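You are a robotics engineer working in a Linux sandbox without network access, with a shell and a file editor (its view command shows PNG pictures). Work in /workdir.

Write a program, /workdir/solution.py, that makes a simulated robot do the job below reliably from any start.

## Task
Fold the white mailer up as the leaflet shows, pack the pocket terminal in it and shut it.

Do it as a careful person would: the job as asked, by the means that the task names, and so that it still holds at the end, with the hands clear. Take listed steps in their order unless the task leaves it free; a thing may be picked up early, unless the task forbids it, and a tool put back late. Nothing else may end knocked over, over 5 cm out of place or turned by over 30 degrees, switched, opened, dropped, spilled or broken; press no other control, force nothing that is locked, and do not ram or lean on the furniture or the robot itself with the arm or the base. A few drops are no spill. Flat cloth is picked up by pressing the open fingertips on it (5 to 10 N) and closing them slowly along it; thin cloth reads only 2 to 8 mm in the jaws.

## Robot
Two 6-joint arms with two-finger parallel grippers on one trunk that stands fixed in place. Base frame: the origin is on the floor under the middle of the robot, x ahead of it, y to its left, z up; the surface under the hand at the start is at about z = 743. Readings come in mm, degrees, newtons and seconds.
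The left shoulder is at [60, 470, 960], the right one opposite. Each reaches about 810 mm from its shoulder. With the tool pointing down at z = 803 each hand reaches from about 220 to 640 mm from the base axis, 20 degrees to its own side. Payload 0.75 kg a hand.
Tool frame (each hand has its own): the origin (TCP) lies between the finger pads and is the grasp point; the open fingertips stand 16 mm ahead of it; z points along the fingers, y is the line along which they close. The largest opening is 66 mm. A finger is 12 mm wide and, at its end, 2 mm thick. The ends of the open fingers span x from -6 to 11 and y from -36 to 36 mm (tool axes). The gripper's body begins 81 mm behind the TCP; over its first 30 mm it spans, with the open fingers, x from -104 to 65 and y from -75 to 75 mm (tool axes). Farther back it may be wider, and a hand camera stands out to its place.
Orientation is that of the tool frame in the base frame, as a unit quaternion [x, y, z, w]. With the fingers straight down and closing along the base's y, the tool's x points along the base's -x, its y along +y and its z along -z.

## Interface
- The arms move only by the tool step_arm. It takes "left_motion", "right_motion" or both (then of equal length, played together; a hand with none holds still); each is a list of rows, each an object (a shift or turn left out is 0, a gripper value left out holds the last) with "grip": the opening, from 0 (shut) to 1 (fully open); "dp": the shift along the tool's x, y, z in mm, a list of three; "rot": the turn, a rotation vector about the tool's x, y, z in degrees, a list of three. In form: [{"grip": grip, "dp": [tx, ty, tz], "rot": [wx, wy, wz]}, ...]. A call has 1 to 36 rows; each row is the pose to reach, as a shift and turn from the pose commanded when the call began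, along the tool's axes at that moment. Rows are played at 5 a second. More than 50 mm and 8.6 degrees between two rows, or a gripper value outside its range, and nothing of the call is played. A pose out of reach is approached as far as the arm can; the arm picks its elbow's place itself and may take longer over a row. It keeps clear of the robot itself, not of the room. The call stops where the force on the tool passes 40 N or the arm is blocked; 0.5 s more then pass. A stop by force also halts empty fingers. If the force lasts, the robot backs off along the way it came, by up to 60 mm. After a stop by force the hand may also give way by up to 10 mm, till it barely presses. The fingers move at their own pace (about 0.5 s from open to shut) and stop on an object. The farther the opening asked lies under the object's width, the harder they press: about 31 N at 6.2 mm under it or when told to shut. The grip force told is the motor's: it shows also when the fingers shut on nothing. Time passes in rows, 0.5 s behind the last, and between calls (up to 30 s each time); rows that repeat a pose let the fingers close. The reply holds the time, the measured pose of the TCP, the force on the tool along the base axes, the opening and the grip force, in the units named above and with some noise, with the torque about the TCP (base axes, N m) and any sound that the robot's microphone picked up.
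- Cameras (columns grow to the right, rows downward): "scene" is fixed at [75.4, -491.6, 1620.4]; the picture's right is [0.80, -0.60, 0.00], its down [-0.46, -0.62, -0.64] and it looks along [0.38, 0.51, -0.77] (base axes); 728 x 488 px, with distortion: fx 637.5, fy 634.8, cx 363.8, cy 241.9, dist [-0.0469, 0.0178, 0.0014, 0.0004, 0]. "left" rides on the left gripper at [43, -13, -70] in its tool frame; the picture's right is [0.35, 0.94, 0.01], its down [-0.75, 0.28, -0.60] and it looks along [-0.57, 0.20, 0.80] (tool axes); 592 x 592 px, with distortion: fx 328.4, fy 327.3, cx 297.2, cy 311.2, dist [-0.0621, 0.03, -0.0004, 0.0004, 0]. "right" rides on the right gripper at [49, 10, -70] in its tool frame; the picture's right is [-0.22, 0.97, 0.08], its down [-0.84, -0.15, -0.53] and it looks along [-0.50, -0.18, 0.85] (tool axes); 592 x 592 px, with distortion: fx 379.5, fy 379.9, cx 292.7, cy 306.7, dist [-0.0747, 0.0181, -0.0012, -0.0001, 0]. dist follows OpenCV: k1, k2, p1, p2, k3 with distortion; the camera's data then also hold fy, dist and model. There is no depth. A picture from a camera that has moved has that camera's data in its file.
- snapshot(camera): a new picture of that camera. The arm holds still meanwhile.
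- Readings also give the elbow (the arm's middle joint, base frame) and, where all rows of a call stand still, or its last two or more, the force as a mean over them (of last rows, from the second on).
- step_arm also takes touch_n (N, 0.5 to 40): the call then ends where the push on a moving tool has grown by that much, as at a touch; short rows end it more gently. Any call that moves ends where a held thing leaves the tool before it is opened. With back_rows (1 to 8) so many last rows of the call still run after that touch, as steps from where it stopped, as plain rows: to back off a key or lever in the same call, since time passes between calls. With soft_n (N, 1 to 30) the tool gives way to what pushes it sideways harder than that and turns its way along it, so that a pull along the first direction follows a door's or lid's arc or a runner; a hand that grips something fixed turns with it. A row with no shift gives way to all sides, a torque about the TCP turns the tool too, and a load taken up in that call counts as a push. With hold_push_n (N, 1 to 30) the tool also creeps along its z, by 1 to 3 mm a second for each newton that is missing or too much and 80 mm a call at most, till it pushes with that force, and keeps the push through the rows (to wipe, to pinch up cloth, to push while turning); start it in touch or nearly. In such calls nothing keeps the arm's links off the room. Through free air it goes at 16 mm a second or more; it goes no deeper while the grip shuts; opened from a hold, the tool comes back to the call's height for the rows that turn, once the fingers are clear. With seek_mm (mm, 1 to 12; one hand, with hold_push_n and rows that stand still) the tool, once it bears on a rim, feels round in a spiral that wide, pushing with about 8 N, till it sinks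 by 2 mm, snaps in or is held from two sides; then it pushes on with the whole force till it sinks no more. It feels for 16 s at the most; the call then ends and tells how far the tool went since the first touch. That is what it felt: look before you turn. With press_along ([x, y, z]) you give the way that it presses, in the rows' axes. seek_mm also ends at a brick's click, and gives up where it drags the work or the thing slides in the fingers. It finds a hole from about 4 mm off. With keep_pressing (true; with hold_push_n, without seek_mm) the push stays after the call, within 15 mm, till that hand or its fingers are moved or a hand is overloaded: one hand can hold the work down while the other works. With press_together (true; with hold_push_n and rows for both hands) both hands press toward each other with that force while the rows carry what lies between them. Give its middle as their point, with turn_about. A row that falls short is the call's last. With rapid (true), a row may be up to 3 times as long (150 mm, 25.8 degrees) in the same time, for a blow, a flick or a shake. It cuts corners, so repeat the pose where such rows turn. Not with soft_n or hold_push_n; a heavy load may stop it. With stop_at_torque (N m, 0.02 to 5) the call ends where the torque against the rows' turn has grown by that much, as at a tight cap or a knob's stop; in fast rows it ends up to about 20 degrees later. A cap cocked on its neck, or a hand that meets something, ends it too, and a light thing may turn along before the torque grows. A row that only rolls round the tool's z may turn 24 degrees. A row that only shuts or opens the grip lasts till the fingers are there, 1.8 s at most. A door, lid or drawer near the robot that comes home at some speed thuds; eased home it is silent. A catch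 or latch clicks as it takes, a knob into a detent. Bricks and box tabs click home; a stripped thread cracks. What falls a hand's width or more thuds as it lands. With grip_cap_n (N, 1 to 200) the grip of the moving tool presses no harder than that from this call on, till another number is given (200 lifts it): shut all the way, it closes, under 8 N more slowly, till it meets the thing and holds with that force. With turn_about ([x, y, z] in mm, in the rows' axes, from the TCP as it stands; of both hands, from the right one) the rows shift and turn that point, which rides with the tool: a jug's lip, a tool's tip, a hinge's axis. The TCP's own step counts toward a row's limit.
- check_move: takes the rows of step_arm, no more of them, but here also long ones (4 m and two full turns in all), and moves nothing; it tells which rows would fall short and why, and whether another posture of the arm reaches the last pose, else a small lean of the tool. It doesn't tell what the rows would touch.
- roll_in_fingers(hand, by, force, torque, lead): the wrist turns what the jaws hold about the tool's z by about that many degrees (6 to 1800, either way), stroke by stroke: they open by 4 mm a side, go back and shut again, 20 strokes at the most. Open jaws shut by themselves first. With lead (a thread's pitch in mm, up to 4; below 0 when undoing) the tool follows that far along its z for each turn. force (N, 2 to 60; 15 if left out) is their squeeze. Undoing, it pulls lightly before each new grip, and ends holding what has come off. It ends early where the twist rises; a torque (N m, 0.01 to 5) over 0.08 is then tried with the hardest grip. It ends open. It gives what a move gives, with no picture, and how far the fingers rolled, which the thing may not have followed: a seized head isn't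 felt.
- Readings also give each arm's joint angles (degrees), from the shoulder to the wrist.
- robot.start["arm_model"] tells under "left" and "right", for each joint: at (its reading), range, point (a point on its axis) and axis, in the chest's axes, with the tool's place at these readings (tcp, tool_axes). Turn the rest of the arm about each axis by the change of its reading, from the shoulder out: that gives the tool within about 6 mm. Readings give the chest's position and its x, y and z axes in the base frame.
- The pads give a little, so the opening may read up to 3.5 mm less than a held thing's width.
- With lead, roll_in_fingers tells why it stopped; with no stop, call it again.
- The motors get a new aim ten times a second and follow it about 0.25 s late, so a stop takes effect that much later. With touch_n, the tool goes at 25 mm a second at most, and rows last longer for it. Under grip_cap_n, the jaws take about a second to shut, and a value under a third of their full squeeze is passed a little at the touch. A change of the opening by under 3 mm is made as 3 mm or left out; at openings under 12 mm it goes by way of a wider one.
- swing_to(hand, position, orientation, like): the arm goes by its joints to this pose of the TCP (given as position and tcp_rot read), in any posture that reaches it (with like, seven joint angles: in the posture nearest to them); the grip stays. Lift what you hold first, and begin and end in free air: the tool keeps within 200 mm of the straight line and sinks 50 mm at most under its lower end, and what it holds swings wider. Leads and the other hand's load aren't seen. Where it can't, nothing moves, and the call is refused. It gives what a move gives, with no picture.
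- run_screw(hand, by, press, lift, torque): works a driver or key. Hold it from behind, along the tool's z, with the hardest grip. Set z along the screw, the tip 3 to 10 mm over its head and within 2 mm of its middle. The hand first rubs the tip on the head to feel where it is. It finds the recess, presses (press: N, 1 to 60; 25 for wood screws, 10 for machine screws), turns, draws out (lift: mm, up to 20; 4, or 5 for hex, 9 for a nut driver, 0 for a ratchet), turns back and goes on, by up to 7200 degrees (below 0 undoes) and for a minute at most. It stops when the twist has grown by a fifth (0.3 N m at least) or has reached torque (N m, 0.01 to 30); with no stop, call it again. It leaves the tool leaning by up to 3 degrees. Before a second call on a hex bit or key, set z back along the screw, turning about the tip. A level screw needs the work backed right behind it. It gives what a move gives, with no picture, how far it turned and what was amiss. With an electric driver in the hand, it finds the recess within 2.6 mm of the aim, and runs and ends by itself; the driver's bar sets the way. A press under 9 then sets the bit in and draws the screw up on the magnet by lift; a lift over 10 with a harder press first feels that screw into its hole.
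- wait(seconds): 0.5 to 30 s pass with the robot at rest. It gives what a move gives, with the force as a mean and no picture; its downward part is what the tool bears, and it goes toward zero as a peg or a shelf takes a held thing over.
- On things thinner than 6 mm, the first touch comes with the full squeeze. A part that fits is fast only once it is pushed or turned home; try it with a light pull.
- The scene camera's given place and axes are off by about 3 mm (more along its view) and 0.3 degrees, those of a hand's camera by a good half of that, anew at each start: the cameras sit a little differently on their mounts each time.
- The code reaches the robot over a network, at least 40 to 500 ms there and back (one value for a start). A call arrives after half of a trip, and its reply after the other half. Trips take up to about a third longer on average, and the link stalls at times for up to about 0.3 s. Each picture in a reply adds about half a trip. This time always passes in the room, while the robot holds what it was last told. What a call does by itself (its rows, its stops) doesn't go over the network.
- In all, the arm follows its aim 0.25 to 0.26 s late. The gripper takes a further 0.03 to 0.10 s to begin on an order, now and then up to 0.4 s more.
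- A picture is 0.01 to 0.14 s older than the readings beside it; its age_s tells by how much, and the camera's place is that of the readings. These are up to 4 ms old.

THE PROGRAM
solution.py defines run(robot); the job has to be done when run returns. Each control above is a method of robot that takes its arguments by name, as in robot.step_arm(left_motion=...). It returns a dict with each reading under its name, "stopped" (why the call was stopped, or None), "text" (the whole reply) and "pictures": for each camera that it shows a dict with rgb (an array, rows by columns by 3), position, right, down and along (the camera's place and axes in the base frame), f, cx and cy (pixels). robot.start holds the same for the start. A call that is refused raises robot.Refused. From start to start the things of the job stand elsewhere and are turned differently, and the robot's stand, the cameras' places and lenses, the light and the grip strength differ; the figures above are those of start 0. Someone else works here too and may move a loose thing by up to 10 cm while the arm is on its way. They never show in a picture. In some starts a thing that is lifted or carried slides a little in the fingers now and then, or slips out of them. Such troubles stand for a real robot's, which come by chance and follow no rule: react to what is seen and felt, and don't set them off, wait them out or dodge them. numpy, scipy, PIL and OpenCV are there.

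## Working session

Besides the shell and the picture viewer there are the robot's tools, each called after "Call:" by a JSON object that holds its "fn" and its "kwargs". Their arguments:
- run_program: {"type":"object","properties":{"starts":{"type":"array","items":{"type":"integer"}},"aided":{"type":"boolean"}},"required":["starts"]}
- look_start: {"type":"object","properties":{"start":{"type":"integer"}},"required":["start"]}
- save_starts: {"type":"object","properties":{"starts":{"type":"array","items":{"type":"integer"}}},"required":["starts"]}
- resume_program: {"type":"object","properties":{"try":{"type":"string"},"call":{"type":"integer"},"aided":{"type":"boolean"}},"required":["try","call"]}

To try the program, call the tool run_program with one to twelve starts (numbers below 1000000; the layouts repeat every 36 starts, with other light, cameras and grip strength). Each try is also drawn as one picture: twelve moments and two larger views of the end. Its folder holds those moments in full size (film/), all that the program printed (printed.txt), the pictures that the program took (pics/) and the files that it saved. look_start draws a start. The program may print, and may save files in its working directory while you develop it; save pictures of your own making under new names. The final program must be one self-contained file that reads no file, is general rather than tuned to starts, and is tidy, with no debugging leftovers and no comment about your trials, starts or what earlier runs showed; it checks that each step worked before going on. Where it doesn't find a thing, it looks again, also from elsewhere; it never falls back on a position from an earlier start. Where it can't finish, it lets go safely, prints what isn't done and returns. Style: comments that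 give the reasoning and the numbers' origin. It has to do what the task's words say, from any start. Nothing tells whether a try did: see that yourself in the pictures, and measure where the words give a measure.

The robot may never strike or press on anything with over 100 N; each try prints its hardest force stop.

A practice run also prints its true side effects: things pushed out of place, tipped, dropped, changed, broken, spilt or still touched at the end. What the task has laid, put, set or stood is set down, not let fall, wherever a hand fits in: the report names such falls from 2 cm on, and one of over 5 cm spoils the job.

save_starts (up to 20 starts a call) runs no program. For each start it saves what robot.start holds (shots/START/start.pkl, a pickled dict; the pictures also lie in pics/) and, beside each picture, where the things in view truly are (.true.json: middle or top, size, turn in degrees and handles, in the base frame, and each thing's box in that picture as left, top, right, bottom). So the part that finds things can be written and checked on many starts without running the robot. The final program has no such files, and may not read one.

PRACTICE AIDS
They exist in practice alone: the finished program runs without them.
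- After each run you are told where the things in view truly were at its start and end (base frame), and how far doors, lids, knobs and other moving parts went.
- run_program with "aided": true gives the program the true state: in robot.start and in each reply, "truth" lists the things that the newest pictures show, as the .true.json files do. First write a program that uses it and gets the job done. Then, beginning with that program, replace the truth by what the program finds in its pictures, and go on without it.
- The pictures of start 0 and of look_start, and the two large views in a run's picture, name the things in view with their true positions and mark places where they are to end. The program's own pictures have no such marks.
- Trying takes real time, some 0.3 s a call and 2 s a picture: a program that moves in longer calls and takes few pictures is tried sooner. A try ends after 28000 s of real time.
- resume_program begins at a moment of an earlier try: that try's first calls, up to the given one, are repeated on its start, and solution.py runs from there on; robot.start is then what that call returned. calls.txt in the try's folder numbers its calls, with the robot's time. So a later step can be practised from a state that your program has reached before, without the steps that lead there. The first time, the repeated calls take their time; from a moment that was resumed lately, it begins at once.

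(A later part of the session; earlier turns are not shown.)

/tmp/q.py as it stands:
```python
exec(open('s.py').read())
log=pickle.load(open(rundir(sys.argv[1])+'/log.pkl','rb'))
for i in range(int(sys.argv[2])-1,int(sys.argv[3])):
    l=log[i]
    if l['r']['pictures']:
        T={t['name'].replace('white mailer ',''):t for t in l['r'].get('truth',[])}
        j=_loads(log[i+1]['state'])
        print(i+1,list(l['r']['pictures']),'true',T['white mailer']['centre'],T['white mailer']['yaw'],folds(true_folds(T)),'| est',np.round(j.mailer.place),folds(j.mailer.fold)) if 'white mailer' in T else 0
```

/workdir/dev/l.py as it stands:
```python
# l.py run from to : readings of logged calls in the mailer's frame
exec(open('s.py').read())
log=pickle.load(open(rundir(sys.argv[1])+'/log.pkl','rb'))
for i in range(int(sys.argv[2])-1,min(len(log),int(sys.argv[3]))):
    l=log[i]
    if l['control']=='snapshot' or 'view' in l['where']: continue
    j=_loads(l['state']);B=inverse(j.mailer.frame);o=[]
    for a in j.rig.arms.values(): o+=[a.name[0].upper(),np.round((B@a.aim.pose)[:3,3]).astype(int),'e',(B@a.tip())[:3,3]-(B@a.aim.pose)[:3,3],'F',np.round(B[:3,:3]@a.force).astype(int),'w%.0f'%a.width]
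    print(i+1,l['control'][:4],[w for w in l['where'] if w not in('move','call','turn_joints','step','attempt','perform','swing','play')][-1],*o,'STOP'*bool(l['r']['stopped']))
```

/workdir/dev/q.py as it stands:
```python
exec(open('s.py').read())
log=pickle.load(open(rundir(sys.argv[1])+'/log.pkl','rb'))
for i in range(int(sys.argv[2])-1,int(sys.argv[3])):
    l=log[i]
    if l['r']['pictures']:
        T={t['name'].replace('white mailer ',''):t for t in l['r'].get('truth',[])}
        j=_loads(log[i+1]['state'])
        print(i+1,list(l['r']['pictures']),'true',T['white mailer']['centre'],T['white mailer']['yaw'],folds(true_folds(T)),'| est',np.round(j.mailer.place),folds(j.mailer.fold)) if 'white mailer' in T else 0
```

Call:
{"fn": "run_program", "kwargs": {"starts": [254,259,260,261,262,263], "aided": true}}

```text
start 254: the program ran to its end; ended at 928 s after 403 calls; force stops 0; side effects: none; picture: runs/090_start254/film.png
truly, at the start (base frame, mm): white mailer middle [354.0, 124.0, 741.0], turned -56.0 degrees; pocket terminal middle [385.0, -125.0, 754.0], turned -30.0 degrees; white mailer inside top [357.0, 126.0, 742.0], turned -56.0 degrees; white mailer right front ear middle [354.0, -18.0, 741.0], turned to -0.0 degrees (shut 90.0, open 0.0); white mailer right wall top middle [439.0, 0.0, 741.0], turned to -0.0 degrees (shut 90.0, open 0.0); white mailer right inner wall middle [455.0, -23.0, 741.0], turned to -0.0 degrees (shut 90.0, open 0.0); white mailer right outer wall middle [423.0, 24.0, 741.0], turned to -0.0 degrees (shut 90.0, open 0.0); white mailer front wall middle [287.0, 78.0, 741.0], turned to 0.0 degrees (shut 90.0, open 0.0); white mailer left back ear middle [354.0, 267.0, 741.0], turned to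 0.0 degrees (shut 90.0, open 0.0); white mailer left outer wall middle [285.0, 225.0, 741.0], turned to -0.0 degrees (shut 90.0, open 0.0); white mailer right back ear middle [487.0, 73.0, 741.0], turned to -0.0 degrees (shut 90.0, open 0.0); white mailer back wall middle [422.0, 171.0, 741.0], turned to -0.0 degrees (shut 90.0, open 0.0); white mailer left wall top middle [269.0, 248.0, 741.0], turned to -0.0 degrees (shut 90.0, open 0.0); white mailer left lid wing middle [430.0, 306.0, 741.0], turned to 0.0 degrees (shut 90.0, open 0.0); white mailer left inner wall middle [253.0, 271.0, 741.0], turned to -0.0 degrees (shut 90.0, open 0.0); white mailer lid middle [488.0, 216.0, 741.0], turned to 0.0 degrees (shut 90.0, open 0.0)
truly, at the end (base frame, mm): white mailer right wall top middle [372.0, -38.0, 793.0], turned to 89.6 degrees (shut 90.0, open 0.0); white mailer left wall top middle [358.0, 149.0, 793.0], turned to 88.7 degrees (shut 90.0, open 0.0); white mailer right lid wing middle [370.0, -32.0, 771.0], turned to 87.9 degrees (shut 90.0, open 0.0); white mailer right outer wall middle [372.0, -40.0, 767.0], turned to 89.5 degrees (shut 90.0, open 0.0); white mailer right inner wall middle [372.0, -35.0, 767.0], turned to 90.6 degrees (shut 90.0, open 0.0); white mailer left lid wing middle [357.0, 144.0, 771.0], turned to 87.8 degrees (shut 90.0, open 0.0); white mailer left outer wall middle [358.0, 152.0, 767.0], turned to 89.5 degrees (shut 90.0, open 0.0); white mailer left inner wall middle [358.0, 147.0, 767.0], turned to 91.5 degrees (shut 90.0, open 0.0); white mailer lid middle [365.0, 56.0, 791.0], turned to 90.7 degrees (shut 90.0, open 0.0); white mailer back wall middle [420.0, 60.0, 767.0], turned to 91.5 degrees (shut 90.0, open 0.0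); white mailer front wall middle [309.0, 52.0, 766.0], turned to 89.0 degrees (shut 90.0, open 0.0); white mailer tuck flap middle [311.0, 52.0, 765.0], turned to 88.8 degrees (shut 90.0, open 0.0); round speaker middle [372.0, -391.0, 744.0], turned -148.0 degrees; flat battery middle [469.0, -387.0, 745.0], turned -130.0 degrees; mailer leaflet middle [700.0, 314.0, 872.0], turned -77.0 degrees; stripe reader middle [270.0, -401.0, 745.0], turned -73.0 degrees
truly, parts that move: white mailer right front ear turns from 90 (shut) to 0 (open) degrees: -0 at the start, -56.8 to 172 on the way, 89.5 at the end; white mailer right wall top turns from 90 (shut) to 0 (open) degrees: -0 at the start, -0.6 to 103 on the way, 89.6 at the end; white mailer right inner wall turns from 90 (shut) to 0 (open) degrees: -0 at the start, -0 to 106 on the way, 90.6 at the end; white mailer right outer wall turns from 90 (shut) to 0 (open) degrees: -0 at the start, -0 to 90.5 on the way, 89.5 at the end; white mailer front wall turns from 90 (shut) to 0 (open) degrees: 0 at the start, 0 to 157 on the way, 89 at the end; white mailer left back ear turns from 90 (shut) to 0 (open) degrees: 0 at the start, -11 to 163.1 on the way, 89.5 at the end; white mailer left outer wall turns from 90 (shut) to 0 (open) degrees: -0 at the start, -0 to 90.5 on the way, 89.5 at the end; white mailer right back ear turns from 90 (shut) to 0 (open) degrees: -0 at the start, -9.7 to 166.3 on the way, 89.5 at the end
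27 cal [359.2 121.7 -56.2] [ 5.2 -2.3] -2.6 7
58 rise -1 2.8
93 cal [347.6  53.9 -81.5] [ 4.6 -2.1] -2.1 19
99 rise -1 0.4
119 rise 1 -0.9
  !! 279 ['heard: click, click']
  !! 295 ['heard: click, click']
END
cpu 76 MB 234

start 259: the program ran to its end; ended at 878 s after 381 calls; force stops 0; side effects: none; picture: runs/090_start259/film.png
truly, at the start (base frame, mm): white mailer middle [307.0, 104.0, 738.0], turned -66.0 degrees; pocket terminal middle [545.0, -146.0, 750.0], turned 122.0 degrees; white mailer inside top [311.0, 105.0, 739.0], turned -66.0 degrees; white mailer back wall middle [382.0, 137.0, 738.0], turned to -0.0 degrees (shut 90.0, open 0.0); white mailer right front ear middle [281.0, -37.0, 738.0], turned to -0.0 degrees (shut 90.0, open 0.0); white mailer left outer wall middle [258.0, 215.0, 738.0], turned to 0.0 degrees (shut 90.0, open 0.0); white mailer left back ear middle [333.0, 244.0, 738.0], turned to 0.0 degrees (shut 90.0, open 0.0); white mailer front wall middle [232.0, 71.0, 738.0], turned to 0.0 degrees (shut 90.0, open 0.0); white mailer left wall top middle [246.0, 241.0, 738.0], turned to 0.0 degrees (shut 90.0, open 0.0); white mailer right wall top middle [368.0, -34.0, 738.0], turned to 0.0 degrees (shut 90.0, open 0.0); white mailer right outer wall middle [356.0, -8.0, 738.0], turned to 0.0 degrees (shut 90.0, open 0.0); white mailer right inner wall middle [379.0, -59.0, 738.0], turned to 0.0 degrees (shut 90.0, open 0.0); white mailer left front ear middle [186.0, 179.0, 738.0], turned to -0.0 degrees (shut 90.0, open 0.0); white mailer lid middle [456.0, 169.0, 738.0], turned to -0.0 degrees (shut 90.0, open 0.0); white mailer left inner wall middle [235.0, 267.0, 738.0], turned to 0.0 degrees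 (shut 90.0, open 0.0); white mailer left lid wing middle [415.0, 268.0, 738.0], turned to 0.0 degrees (shut 90.0, open 0.0)
truly, at the end (base frame, mm): white mailer right wall top middle [372.0, -38.0, 790.0], turned to 87.6 degrees (shut 90.0, open 0.0); white mailer left wall top middle [347.0, 148.0, 790.0], turned to 87.3 degrees (shut 90.0, open 0.0); white mailer right lid wing middle [370.0, -33.0, 768.0], turned to 87.9 degrees (shut 90.0, open 0.0); white mailer right outer wall middle [372.0, -40.0, 764.0], turned to 89.5 degrees (shut 90.0, open 0.0); white mailer left lid wing middle [346.0, 142.0, 768.0], turned to 87.9 degrees (shut 90.0, open 0.0); white mailer right inner wall middle [371.0, -36.0, 764.0], turned to 92.4 degrees (shut 90.0, open 0.0); white mailer left outer wall middle [347.0, 150.0, 764.0], turned to 89.5 degrees (shut 90.0, open 0.0); white mailer left inner wall middle [347.0, 145.0, 764.0], turned to 92.8 degrees (shut 90.0, open 0.0); white mailer lid middle [359.0, 55.0, 787.0], turned to 91.0 degrees (shut 90.0, open 0.0); white mailer back wall middle [414.0, 62.0, 764.0], turned to 91.2 degrees (shut 90.0, open 0.0); white mailer front wall middle [304.0, 47.0, 763.0], turned to 89.3 degrees (shut 90.0, open 0.0); white mailer tuck flap middle [306.0, 48.0, 762.0], turned to 88.5 degrees (shut 90.0, open 0.0); round speaker middle [382.0, -452.0, 741.0], turned -60.0 degrees; mailer leaflet middle [758.0, 103.0, 869.0], turned -91.0 degrees
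truly, parts that move: white mailer back wall turns from 90 (shut) to 0 (open) degrees: -0 at the start, -0 to 145.4 on the way, 91.2 at the end; white mailer right front ear turns from 90 (shut) to 0 (open) degrees: -0 at the start, -50.9 to 172 on the way, 89.5 at the end; white mailer left outer wall turns from 90 (shut) to 0 (open) degrees: 0 at the start, -0.1 to 90.5 on the way, 89.5 at the end; white mailer left back ear turns from 90 (shut) to 0 (open) degrees: 0 at the start, -11.9 to 161 on the way, 89.5 at the end; white mailer front wall turns from 90 (shut) to 0 (open) degrees: 0 at the start, 0 to 155.5 on the way, 89.3 at the end; white mailer left wall top turns from 90 (shut) to 0 (open) degrees: 0 at the start, -0.4 to 102.5 on the way, 87.3 at the end; white mailer right wall top turns from 90 (shut) to 0 (open) degrees: 0 at the start, -0.5 to 101 on the way, 87.6 at the end; white mailer right outer wall turns from 90 (shut) to 0 (open) degrees: 0 at the start, 0 to 90.5 on the way, 89.5 at the end
27 cal [314.5 101.1 -66.1] [ 7.5 -2.9] 2.5 7
52 rise -1 -1.5
87 cal [304.1  68.  -88. ] [7.1 0. ] 1.1 20
93 rise -1 -1.2
113 rise 1 -0.2
  !! 260 ['heard: click, click']
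  !! 277 ['heard: click, click']
END
cpu 72 MB 229

start 260: the program ran to its end; ended at 1005 s after 417 calls; force stops 0; side effects: none; picture: runs/090_start260/film.png
truly, at the start (base frame, mm): white mailer middle [371.0, 144.0, 731.0], turned -84.0 degrees; pocket terminal middle [486.0, -106.0, 744.0], turned -89.0 degrees; white mailer inside top [375.0, 144.0, 732.0], turned -84.0 degrees; white mailer left back ear middle [438.0, 270.0, 731.0], turned to 0.0 degrees (shut 90.0, open 0.0); white mailer left lid wing middle [524.0, 268.0, 731.0], turned to 0.0 degrees (shut 90.0, open 0.0); white mailer left outer wall middle [358.0, 265.0, 731.0], turned to 0.0 degrees (shut 90.0, open 0.0); white mailer left wall top middle [355.0, 293.0, 731.0], turned to 0.0 degrees (shut 90.0, open 0.0); white mailer left inner wall middle [352.0, 321.0, 731.0], turned to 0.0 degrees (shut 90.0, open 0.0); white mailer right inner wall middle [391.0, -33.0, 731.0], turned to 0.0 degrees (shut 90.0, open 0.0); white mailer right wall top middle [388.0, -5.0, 731.0], turned to 0.0 degrees (shut 90.0, open 0.0); white mailer back wall middle [453.0, 153.0, 731.0], turned to -0.0 degrees (shut 90.0, open 0.0); white mailer right front ear middle [304.0, 18.0, 731.0], turned to -0.0 degrees (shut 90.0, open 0.0); white mailer lid middle [533.0, 162.0, 731.0], turned to -0.0 degrees (shut 90.0, open 0.0); white mailer right outer wall middle [385.0, 23.0, 731.0], turned to 0.0 degrees (shut 90.0, open 0.0); white mailer left front ear middle [278.0, 252.0, 731.0], turned to -0.0 degrees (shut 90.0, open 0.0); white mailer tuck flap middle [611.0, 171.0, 731.0], turned to -0.0 degrees (shut 90.0, open 0.0)
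truly, at the end (base frame, mm): white mailer right wall top middle [380.0, -43.0, 783.0], turned to 87.5 degrees (shut 90.0, open 0.0); white mailer left wall top middle [350.0, 142.0, 783.0], turned to 88.0 degrees (shut 90.0, open 0.0); white mailer right lid wing middle [378.0, -38.0, 762.0], turned to 87.9 degrees (shut 90.0, open 0.0); white mailer right outer wall middle [380.0, -46.0, 757.0], turned to 89.5 degrees (shut 90.0, open 0.0); white mailer right inner wall middle [380.0, -41.0, 758.0], turned to 92.6 degrees (shut 90.0, open 0.0); white mailer left lid wing middle [349.0, 136.0, 762.0], turned to 87.9 degrees (shut 90.0, open 0.0); white mailer left outer wall middle [349.0, 144.0, 757.0], turned to 89.5 degrees (shut 90.0, open 0.0); white mailer left inner wall middle [350.0, 139.0, 758.0], turned to 92.2 degrees (shut 90.0, open 0.0); white mailer lid middle [365.0, 49.0, 781.0], turned to 91.0 degrees (shut 90.0, open 0.0); white mailer front wall middle [309.0, 40.0, 757.0], turned to 89.2 degrees (shut 90.0, open 0.0); white mailer tuck flap middle [311.0, 40.0, 756.0], turned to 88.5 degrees (shut 90.0, open 0.0); white mailer back wall middle [420.0, 58.0, 757.0], turned to 91.2 degrees (shut 90.0, open 0.0); stripe reader middle [397.0, -399.0, 735.0], turned -38.0 degrees; round speaker middle [491.0, -382.0, 735.0], turned -96.0 degrees; flat battery middle [585.0, -398.0, 735.0], turned -57.0 degrees; mailer leaflet middle [777.0, 223.0, 863.0], turned -94.0 degrees
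truly, parts that move: white mailer left back ear turns from 90 (shut) to 0 (open) degrees: 0 at the start, -11.3 to 163.7 on the way, 89.5 at the end; white mailer left lid wing turns from 90 (shut) to 0 (open) degrees: 0 at the start, -1.3 to 120 on the way, 87.9 at the end; white mailer left outer wall turns from 90 (shut) to 0 (open) degrees: 0 at the start, 0 to 90.5 on the way, 89.5 at the end; white mailer left wall top turns from 90 (shut) to 0 (open) degrees: 0 at the start, -0.3 to 102.6 on the way, 88 at the end; white mailer left inner wall turns from 90 (shut) to 0 (open) degrees: 0 at the start, 0 to 103.7 on the way, 92.2 at the end; white mailer right inner wall turns from 90 (shut) to 0 (open) degrees: 0 at the start, 0 to 105.6 on the way, 92.6 at the end; white mailer right wall top turns from 90 (shut) to 0 (open) degrees: 0 at the start, -0.6 to 101.5 on the way, 87.5 at the end; white mailer back wall turns from 90 (shut) to 0 (open) degrees: -0 at the start, -0 to 145.1 on the way, 91.2 at the end
27 cal [378.7 147.9 -83.5] [7.7 3.9] 0.6 7
58 rise -1 0.9
93 cal [392.   63.2 -84.8] [8.  3.2] 0.5 20
99 rise -1 -0.8
119 rise 1 -1.1
149 AGAIN [376  49 -91] q82   
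170 AGAIN [374  56 -88] q83 RFE=-2  
  !! 293 ['heard: click, click']
  !! 308 ['heard: click, click']
END
cpu 82 MB 235

start 261: the program ran to its end; ended at 908 s after 419 calls; force stops 0; side effects: none; picture: runs/090_start261/film.png
truly, at the start (base frame, mm): white mailer middle [321.0, 180.0, 742.0], turned -66.0 degrees; pocket terminal middle [346.0, -83.0, 754.0], turned -133.0 degrees; white mailer inside top [325.0, 181.0, 743.0], turned -66.0 degrees; white mailer right inner wall middle [393.0, 17.0, 742.0], turned to 0.0 degrees (shut 90.0, open 0.0); white mailer right wall top middle [382.0, 42.0, 742.0], turned to 0.0 degrees (shut 90.0, open 0.0); white mailer right front ear middle [295.0, 40.0, 742.0], turned to -0.0 degrees (shut 90.0, open 0.0); white mailer right outer wall middle [370.0, 68.0, 742.0], turned to 0.0 degrees (shut 90.0, open 0.0); white mailer left back ear middle [348.0, 320.0, 742.0], turned to 0.0 degrees (shut 90.0, open 0.0); white mailer left lid wing middle [430.0, 344.0, 742.0], turned to 0.0 degrees (shut 90.0, open 0.0); white mailer right back ear middle [442.0, 104.0, 742.0], turned to 0.0 degrees (shut 90.0, open 0.0); white mailer left outer wall middle [272.0, 292.0, 742.0], turned to 0.0 degrees (shut 90.0, open 0.0); white mailer back wall middle [397.0, 213.0, 742.0], turned to -0.0 degrees (shut 90.0, open 0.0); white mailer lid middle [471.0, 245.0, 742.0], turned to -0.0 degrees (shut 90.0, open 0.0); white mailer left wall top middle [261.0, 317.0, 742.0], turned to 0.0 degrees (shut 90.0, open 0.0); white mailer left inner wall middle [250.0, 343.0, 742.0], turned to 0.0 degrees (shut 90.0, open 0.0); white mailer front wall middle [247.0, 147.0, 742.0], turned to 0.0 degrees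 (shut 90.0, open 0.0)
truly, at the end (base frame, mm): white mailer right wall top middle [369.0, -40.0, 794.0], turned to 90.0 degrees (shut 90.0, open 0.0); white mailer left wall top middle [351.0, 147.0, 794.0], turned to 89.2 degrees (shut 90.0, open 0.0); white mailer right lid wing middle [367.0, -34.0, 772.0], turned to 87.9 degrees (shut 90.0, open 0.0); white mailer right outer wall middle [369.0, -42.0, 768.0], turned to 89.5 degrees (shut 90.0, open 0.0); white mailer left lid wing middle [350.0, 141.0, 772.0], turned to 87.8 degrees (shut 90.0, open 0.0); white mailer left outer wall middle [351.0, 149.0, 768.0], turned to 89.5 degrees (shut 90.0, open 0.0); white mailer right inner wall middle [369.0, -37.0, 768.0], turned to 90.2 degrees (shut 90.0, open 0.0); white mailer left inner wall middle [351.0, 145.0, 768.0], turned to 91.0 degrees (shut 90.0, open 0.0); white mailer lid middle [360.0, 54.0, 791.0], turned to 90.8 degrees (shut 90.0, open 0.0); white mailer back wall middle [415.0, 59.0, 768.0], turned to 91.4 degrees (shut 90.0, open 0.0); white mailer front wall middle [304.0, 48.0, 767.0], turned to 89.1 degrees (shut 90.0, open 0.0); white mailer tuck flap middle [306.0, 48.0, 766.0], turned to 88.7 degrees (shut 90.0, open 0.0); stripe reader middle [396.0, -360.0, 746.0], turned -37.0 degrees; flat battery middle [522.0, -328.0, 746.0], turned -60.0 degrees; round speaker middle [442.0, -391.0, 745.0], turned -66.0 degrees; mailer leaflet middle [731.0, 283.0, 873.0], turned -75.0 degrees
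truly, parts that move: white mailer right inner wall turns from 90 (shut) to 0 (open) degrees: 0 at the start, 0 to 112.4 on the way, 90.2 at the end; white mailer right wall top turns from 90 (shut) to 0 (open) degrees: 0 at the start, -0.5 to 102.1 on the way, 90 at the end; white mailer right front ear turns from 90 (shut) to 0 (open) degrees: -0 at the start, -57.5 to 172 on the way, 89.5 at the end; white mailer right outer wall turns from 90 (shut) to 0 (open) degrees: 0 at the start, 0 to 90.5 on the way, 89.5 at the end; white mailer left back ear turns from 90 (shut) to 0 (open) degrees: 0 at the start, -12.2 to 161.3 on the way, 89.5 at the end; white mailer left lid wing turns from 90 (shut) to 0 (open) degrees: 0 at the start, -1.2 to 119.9 on the way, 87.8 at the end; white mailer right back ear turns from 90 (shut) to 0 (open) degrees: 0 at the start, -10.4 to 163.9 on the way, 89.5 at the end; white mailer left outer wall turns from 90 (shut) to 0 (open) degrees: 0 at the start, 0 to 90.5 on the way, 89.5 at the end
27 cal [319.8 180.6 -66.1] [-1.2  0.6] 1.7 6
putting the terminal aside: stopped in row 19 (right hand): the held thing left the tool; the commanded pose is now the measured one
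76 rise -1 -1.7
87 rise -1 -2.3
122 cal [315.6  71.4 -89. ] [-1.4  0.4] 1.2 18
128 rise -1 -1.6
148 rise 1 -1.0
  !! 296 ['heard: click, click']
  !! 311 ['heard: click, click']
END
cpu 84 MB 241

start 262: the program ran to its end; ended at 850 s after 388 calls; force stops 0; side effects: none; picture: runs/090_start262/film.png
truly, at the start (base frame, mm): white mailer middle [351.0, 158.0, 748.0], turned -90.0 degrees; pocket terminal middle [478.0, -152.0, 760.0], turned 125.0 degrees; white mailer inside top [355.0, 158.0, 749.0], turned -90.0 degrees; lower shell middle [469.0, -600.0, 760.0], turned -86.0 degrees; aerial frame middle [350.0, -499.0, 752.0], turned -65.0 degrees; white mailer left outer wall middle [351.0, 280.0, 748.0], turned to 0.0 degrees (shut 90.0, open 0.0); white mailer left wall top middle [351.0, 308.0, 748.0], turned to 0.0 degrees (shut 90.0, open 0.0); white mailer left inner wall middle [351.0, 336.0, 748.0], turned to 0.0 degrees (shut 90.0, open 0.0); white mailer left back ear middle [432.0, 275.0, 748.0], turned to 0.0 degrees (shut 90.0, open 0.0); white mailer left front ear middle [271.0, 276.0, 748.0], turned to -0.0 degrees (shut 90.0, open 0.0); white mailer left lid wing middle [516.0, 264.0, 748.0], turned to 0.0 degrees (shut 90.0, open 0.0); white mailer back wall middle [433.0, 158.0, 748.0], turned to -0.0 degrees (shut 90.0, open 0.0); tested board middle [524.0, -462.0, 766.0], turned -71.0 degrees; stripe reader middle [310.0, -422.0, 751.0], turned -72.0 degrees; white mailer front wall middle [269.0, 158.0, 748.0], turned to 0.0 degrees (shut 90.0, open 0.0); board rest middle [524.0, -462.0, 753.0], turned -71.0 degrees
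truly, at the end (base frame, mm): white mailer right wall top middle [355.0, -34.0, 800.0], turned to 89.7 degrees (shut 90.0, open 0.0); white mailer left wall top middle [346.0, 153.0, 800.0], turned to 88.7 degrees (shut 90.0, open 0.0); white mailer right lid wing middle [353.0, -29.0, 778.0], turned to 88.3 degrees (shut 90.0, open 0.0); white mailer left lid wing middle [344.0, 147.0, 778.0], turned to 87.9 degrees (shut 90.0, open 0.0); white mailer right outer wall middle [355.0, -37.0, 774.0], turned to 89.5 degrees (shut 90.0, open 0.0); white mailer left outer wall middle [345.0, 155.0, 774.0], turned to 89.5 degrees (shut 90.0, open 0.0); white mailer right inner wall middle [355.0, -32.0, 774.0], turned to 90.0 degrees (shut 90.0, open 0.0); white mailer left inner wall middle [346.0, 151.0, 774.0], turned to 91.4 degrees (shut 90.0, open 0.0); white mailer lid middle [350.0, 59.0, 797.0], turned to 90.8 degrees (shut 90.0, open 0.0); white mailer back wall middle [406.0, 62.0, 774.0], turned to 91.4 degrees (shut 90.0, open 0.0); white mailer front wall middle [294.0, 56.0, 773.0], turned to 89.1 degrees (shut 90.0, open 0.0); white mailer tuck flap middle [296.0, 57.0, 772.0], turned to 88.7 degrees (shut 90.0, open 0.0); flat battery middle [485.0, -348.0, 751.0], turned -129.0 degrees; round speaker middle [395.0, -382.0, 751.0], turned -69.0 degrees; stripe reader middle [310.0, -422.0, 751.0], turned -72.0 degrees; mailer leaflet middle [732.0, 138.0, 879.0], turned -87.0 degrees
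truly, parts that move: white mailer left outer wall turns from 90 (shut) to 0 (open) degrees: 0 at the start, -0.1 to 90.5 on the way, 89.5 at the end; white mailer left wall top turns from 90 (shut) to 0 (open) degrees: 0 at the start, -0.4 to 102 on the way, 88.7 at the end; white mailer left inner wall turns from 90 (shut) to 0 (open) degrees: 0 at the start, 0 to 102.1 on the way, 91.4 at the end; white mailer left back ear turns from 90 (shut) to 0 (open) degrees: 0 at the start, -14.6 to 163.3 on the way, 89.5 at the end; white mailer left front ear turns from 90 (shut) to 0 (open) degrees: -0 at the start, -31.3 to 166.1 on the way, 89.5 at the end; white mailer left lid wing turns from 90 (shut) to 0 (open) degrees: 0 at the start, -1.3 to 118 on the way, 87.9 at the end; white mailer back wall turns from 90 (shut) to 0 (open) degrees: -0 at the start, -0 to 146.6 on the way, 91.4 at the end; white mailer front wall turns from 90 (shut) to 0 (open) degrees: 0 at the start, 0 to 151 on the way, 89.1 at the end
27 cal [350.2 155.7 -90.2] [-0.8 -2.3] 1.4 7
56 rise -1 0.4
91 cal [353.3  67.  -90.3] [ 0.3 -1. ] 0.4 20
97 rise -1 -1.7
117 rise 1 -1.3
  !! 263 ['heard: click, click']
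  !! 278 ['heard: click, click']
END
cpu 76 MB 241

start 263: the program ran to its end; ended at 888 s after 423 calls; force stops 0; side effects: none; picture: runs/090_start263/film.png
truly, at the start (base frame, mm): white mailer middle [345.0, 222.0, 739.0], turned -109.0 degrees; pocket terminal middle [436.0, -29.0, 751.0], turned -25.0 degrees; white mailer inside top [349.0, 221.0, 740.0], turned -109.0 degrees; lower shell middle [394.0, -589.0, 752.0], turned -76.0 degrees; tested board middle [514.0, -449.0, 759.0], turned -91.0 degrees; board rest middle [514.0, -449.0, 745.0], turned -91.0 degrees; aerial frame middle [280.0, -439.0, 743.0], turned -114.0 degrees; white mailer left inner wall middle [403.0, 391.0, 739.0], turned to 0.0 degrees (shut 90.0, open 0.0); white mailer left wall top middle [394.0, 364.0, 739.0], turned to 0.0 degrees (shut 90.0, open 0.0); white mailer left front ear middle [307.0, 360.0, 739.0], turned to -0.0 degrees (shut 90.0, open 0.0); white mailer left outer wall middle [385.0, 337.0, 739.0], turned to 0.0 degrees (shut 90.0, open 0.0); white mailer left back ear middle [460.0, 308.0, 739.0], turned to 0.0 degrees (shut 90.0, open 0.0); flat battery middle [432.0, -344.0, 743.0], turned -143.0 degrees; terminal leaflet middle [688.0, -727.0, 871.0], turned -90.0 degrees; thermal printer middle [489.0, -875.0, 762.0], turned -87.0 degrees; white mailer front wall middle [268.0, 248.0, 739.0], turned to 0.0 degrees (shut 90.0, open 0.0)
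truly, at the end (base frame, mm): white mailer right wall top middle [376.0, -45.0, 791.0], turned to 88.7 degrees (shut 90.0, open 0.0); white mailer left wall top middle [360.0, 142.0, 791.0], turned to 89.7 degrees (shut 90.0, open 0.0); white mailer right lid wing middle [374.0, -39.0, 769.0], turned to 87.9 degrees (shut 90.0, open 0.0); white mailer right outer wall middle [376.0, -47.0, 765.0], turned to 89.5 degrees (shut 90.0, open 0.0); white mailer left lid wing middle [359.0, 136.0, 769.0], turned to 87.8 degrees (shut 90.0, open 0.0); white mailer left outer wall middle [360.0, 144.0, 765.0], turned to 89.5 degrees (shut 90.0, open 0.0); white mailer right inner wall middle [376.0, -42.0, 765.0], turned to 91.4 degrees (shut 90.0, open 0.0); white mailer left inner wall middle [360.0, 140.0, 765.0], turned to 90.4 degrees (shut 90.0, open 0.0); white mailer lid middle [368.0, 49.0, 789.0], turned to 90.8 degrees (shut 90.0, open 0.0); white mailer back wall middle [423.0, 53.0, 765.0], turned to 91.4 degrees (shut 90.0, open 0.0); white mailer front wall middle [312.0, 44.0, 765.0], turned to 89.0 degrees (shut 90.0, open 0.0); white mailer tuck flap middle [314.0, 44.0, 764.0], turned to 88.8 degrees (shut 90.0, open 0.0); stripe reader middle [326.0, -335.0, 743.0], turned -75.0 degrees; flat battery middle [432.0, -344.0, 743.0], turned -143.0 degrees; round speaker middle [373.0, -378.0, 742.0], turned -88.0 degrees; mailer leaflet middle [718.0, 183.0, 871.0], turned -91.0 degrees
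truly, parts that move: white mailer left inner wall turns from 90 (shut) to 0 (open) degrees: 0 at the start, 0 to 104.5 on the way, 90.4 at the end; white mailer left wall top turns from 90 (shut) to 0 (open) degrees: 0 at the start, -0.3 to 102.5 on the way, 89.7 at the end; white mailer left front ear turns from 90 (shut) to 0 (open) degrees: -0 at the start, -49.7 to 172 on the way, 89.5 at the end; white mailer left outer wall turns from 90 (shut) to 0 (open) degrees: 0 at the start, 0 to 90.5 on the way, 89.5 at the end; white mailer left back ear turns from 90 (shut) to 0 (open) degrees: 0 at the start, -13 to 164.3 on the way, 89.5 at the end; white mailer front wall turns from 90 (shut) to 0 (open) degrees: 0 at the start, 0 to 155.2 on the way, 89 at the end; white mailer left lid wing turns from 90 (shut) to 0 (open) degrees: 0 at the start, -1.2 to 121.5 on the way, 87.8 at the end; white mailer back wall turns from 90 (shut) to 0 (open) degrees: -0 at the start, -0 to 145.9 on the way, 91.4 at the end
27 cal [ 346.7  223.1 -108.4] [1.7 1.1] -0.3 7
56 rise -1 -0.4
bringing the blank between the hands: the left arm has no posture for the push
72 rise -1 -1.1
107 cal [296.7  65.4 -89. ] [1.7 1.4] -1.6 20
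113 rise -1 -0.2
133 rise 1 -0.8
  !! 298 ['heard: click, click']
  !! 314 ['heard: click, click']
END
cpu 85 MB 238
```

```bash
cd /workdir/dev; python q.py 090_start260 110 172 | grep -v "'left'" | cut -c1-200; python l.py 090_start260 116 166 | cut -c1-200
```

```text
112 ['right'] true [353.0, 50.0, 731.0] -89.0 LBE=12 | est [362.  55. -88.] LLW=2 RLW=2 RBE=2
113 ['scene'] true [353.0, 50.0, 731.0] -89.0 LBE=12 | est [362.  53. -89.] BW=48 LBE=12 RFE=2 RBE=2
132 ['right'] true [355.0, 49.0, 731.0] -88.0 LBE=12 RFE=12 | est [362.  53. -89.] BW=48 LBE=12 RFE=2 RBE=2
133 ['scene'] true [355.0, 49.0, 731.0] -88.0 LBE=12 RFE=12 | est [364.  51. -88.] FW=54 BW=48 L=-2 LBE=11 RFE=12 RBE=2
143 ['right'] true [367.0, 47.0, 731.0] -91.0 LBE=12 RFE=6 | est [364.  51. -88.] FW=58 BW=48 L=-2 LBE=11 RFE=12 RBE=2
144 ['scene'] true [367.0, 47.0, 731.0] -91.0 LBE=12 RFE=6 | est [376.  49. -91.] FW=54 BW=45 LBE=13 RFE=7 RBE=2
148 ['right'] true [367.0, 47.0, 731.0] -91.0 LBE=12 RFE=6 | est [376.  49. -91.] FW=54 BW=45 LBE=13 RFE=7 RBE=2
149 ['scene'] true [367.0, 47.0, 731.0] -91.0 LBE=12 RFE=6 | est [376.  49. -91.] FW=54 BW=45 LBE=13 RFE=7 RBE=2
157 ['right'] true [366.0, 51.0, 731.0] -88.0 LBE=12 RFE=6 | est [362.  55. -88.] FW=58 BW=45 LBE=13 RFE=7 RBE=2
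158 ['scene'] true [366.0, 51.0, 731.0] -88.0 LBE=12 RFE=6 | est [375.  54. -88.] FW=54 BW=46 L=-3 LBE=12 RFE=8
169 ['right'] true [366.0, 53.0, 731.0] -88.0 LBE=12 RFE=-3 | est [362.  55. -88.] FW=58 BW=46 L=-3 LBE=12 RFE=8
170 ['scene'] true [366.0, 53.0, 731.0] -88.0 LBE=12 RFE=-3 | est [374.  56. -88.] FW=54 BW=45 L=-2 LLW=-2 LBE=12 RFE=-2
116 step hold_down L [-30   0   4] e [-0.1 -4.9  1.1] F [-7 -6 22] w28 R [151  17 167] e [ 0.6 -1.6 -0.9] F [ 0  0 -2] w66 
117 swin lift_ear L [-30   0   4] e [-0.2 -4.9  1.1] F [-7 -5 21] w28 R [157 -76 123] e [-0.1  0.6 -0.1] F [-2  2  0] w66 
118 step lift_ear L [-30   0   4] e [-0.2 -4.9  1.1] F [-6 -6 19] w28 R [120 -76  18] e [ 1.4 -1.4  0.9] F [ 2 -1  1] w66 
119 step feel_table L [-30   0   4] e [-0.2 -4.9  1. ] F [-7 -4 19] w29 R [120 -76   3] e [ 1.6 -0.8 -0.4] F [ 4 -3 10] w66 
120 step lift_ear L [-30   0   4] e [-0.1 -4.8  1.1] F [-8 -5 21] w29 R [157 -76 112] e [ 1.6 -1.   0.5] F [-2  1  0] w66 
121 swin raise_wall L [-30   0   4] e [-0.1 -4.8  1.1] F [-7 -5 21] w29 R [169 -80 105] e [ 0.9 -0.5 -0.4] F [-2  1 -1] w66 
122 step advance L [-30   0   4] e [ 0.  -4.8  1.1] F [-6 -5 21] w29 R [109 -86  30] e [ 0.6  0.5 -1.6] F [ 2 -1  1] w66 
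123 step raise_wall L [-30   0   4] e [ 0.6 -3.9  1.2] F [-4 -4 20] w29 R [ 78 -63  37] e [1.  1.1 0.4] F [-1  1  0] w2 
124 step raise_wall L [-30   0   4] e [ 0.7 -3.9  1.3] F [-5 -3 19] w29 R [ 78 -65  37] e [1.2 1.7 0.7] F [-3  2  1] w2 
125 step lift_off L [-191    0  114] e [-0.4  0.3  1.7] F [ 2  2 -2] w30 R [ 78 -65  37] e [1.1 1.  0.5] F [-1  2  2] w2 
126 step raise_wall L [-191    0  114] e [-0.7 -0.5  2.2] F [ 1  2 -2] w30 R [ 78 -65  37] e [1.6 1.1 0. ] F [-2  3  2] w2 
127 step raise_wall L [-191    0  114] e [-0.7 -0.5  2.2] F [ 2  1 -1] w30 R [208 -65 117] e [ 1.9 -1.2 -1.9] F [-1  1  0] w66 
134 swin grip_front_wall L [-182  -77  125] e [-0.   0.1  1. ] F [ 1  1 -2] w66 R [153  13 166] e [ 1.6 -0.5 -2.1] F [ 1 -1  2] w66 
135 step grip_front_wall L [-42 -56  26] e [-0.5 -0.3 -0.2] F [-2 -2  3] w3 R [153  13 166] e [ 1.6 -0.6 -2.1] F [ 3 -2  0] w66 
136 swin straighten_front_ear L [-42 -56  26] e [-0.5 -0.3 -0.2] F [-2 -1  4] w3 R [161 -24 137] e [ 0.8  0.4 -0.2] F [-2  2  0] w66 
137 step straighten_front_ear L [-42 -56  26] e [-0.5 -0.1 -0.2] F [-3 -2  3] w3 R [167 -36 137] e [ 2.4  1.6 -0.5] F [-2  2  0] w0 
138 step release_front_wall L [-182  -75  137] e [-1.5 -0.5 -0.5] F [ 1  2 -1] w66 R [167 -36 137] e [2.9 0.9 0.2] F [-2  2 -1] w0 
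150 swin grip_front_wall L [-153    8  167] e [-1.1 -1.1 -1.7] F [ 0 -2  0] w66 R [182 -77 125] e [0.4 0.5 0.3] F [-2  2 -1] w66 
151 step grip_front_wall L [-153    8  167] e [-1.1 -1.  -1.6] F [-1 -2 -1] w66 R [ 42 -56  26] e [-1.4  0.2  0.7] F [ 2 -1  2] w4 
152 step carry_mailer L [-153    8  167] e [-1.1 -1.  -1.6] F [ 0 -2 -1] w66 R [ 39 -68  26] e [1.7 1.8 1.1] F [ 4 -1  5] w1 
153 step release_front_wall L [-147   28  167] e [-1.1 -0.9 -1.6] F [-1 -2  0] w66 R [182 -75 136] e [-0.4  1.5  1. ] F [-2  2  0] w66 
159 swin grip_front_wall L [-182  -77  125] e [-0.7  0.5  0.4] F [ 0  1 -1] w66 R [153   1 166] e [ 1.3 -0.5 -2.1] F [ 2 -3 -1] w66 
160 step grip_front_wall L [-42 -56  26] e [ 0.9 -0.4 -0.2] F [ 0 -2  2] w3 R [153   1 166] e [ 1.2 -0.6 -2.1] F [ 2 -1  0] w66 
161 step carry_mailer L [-44 -69  26] e [-1.5  0.  -0.7] F [-3  0  5] w3 R [153   1 166] e [ 1.2 -0.6 -2.1] F [ 2 -2  0] w66 
162 swin straighten_front_ear L [-42 -56  26] e [-1.4 -0.  -0.7] F [-2  0  6] w3 R [164 -27 137] e [ 0.8  0.4 -0.6] F [-1  2  0] w66 
163 step straighten_front_ear L [-42 -56  26] e [-1.3 -0.3 -0.8] F [-1  1  5] w3 R [167 -36 137] e [1.1 0.7 1.6] F [-2  1  0] w0 
164 step release_front_wall L [-182  -75  137] e [0.1 0.5 0.2] F [ 1  2 -1] w66 R [167 -36 137] e [1.4 0.3 2. ] F [-2  1  0] w0 
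```

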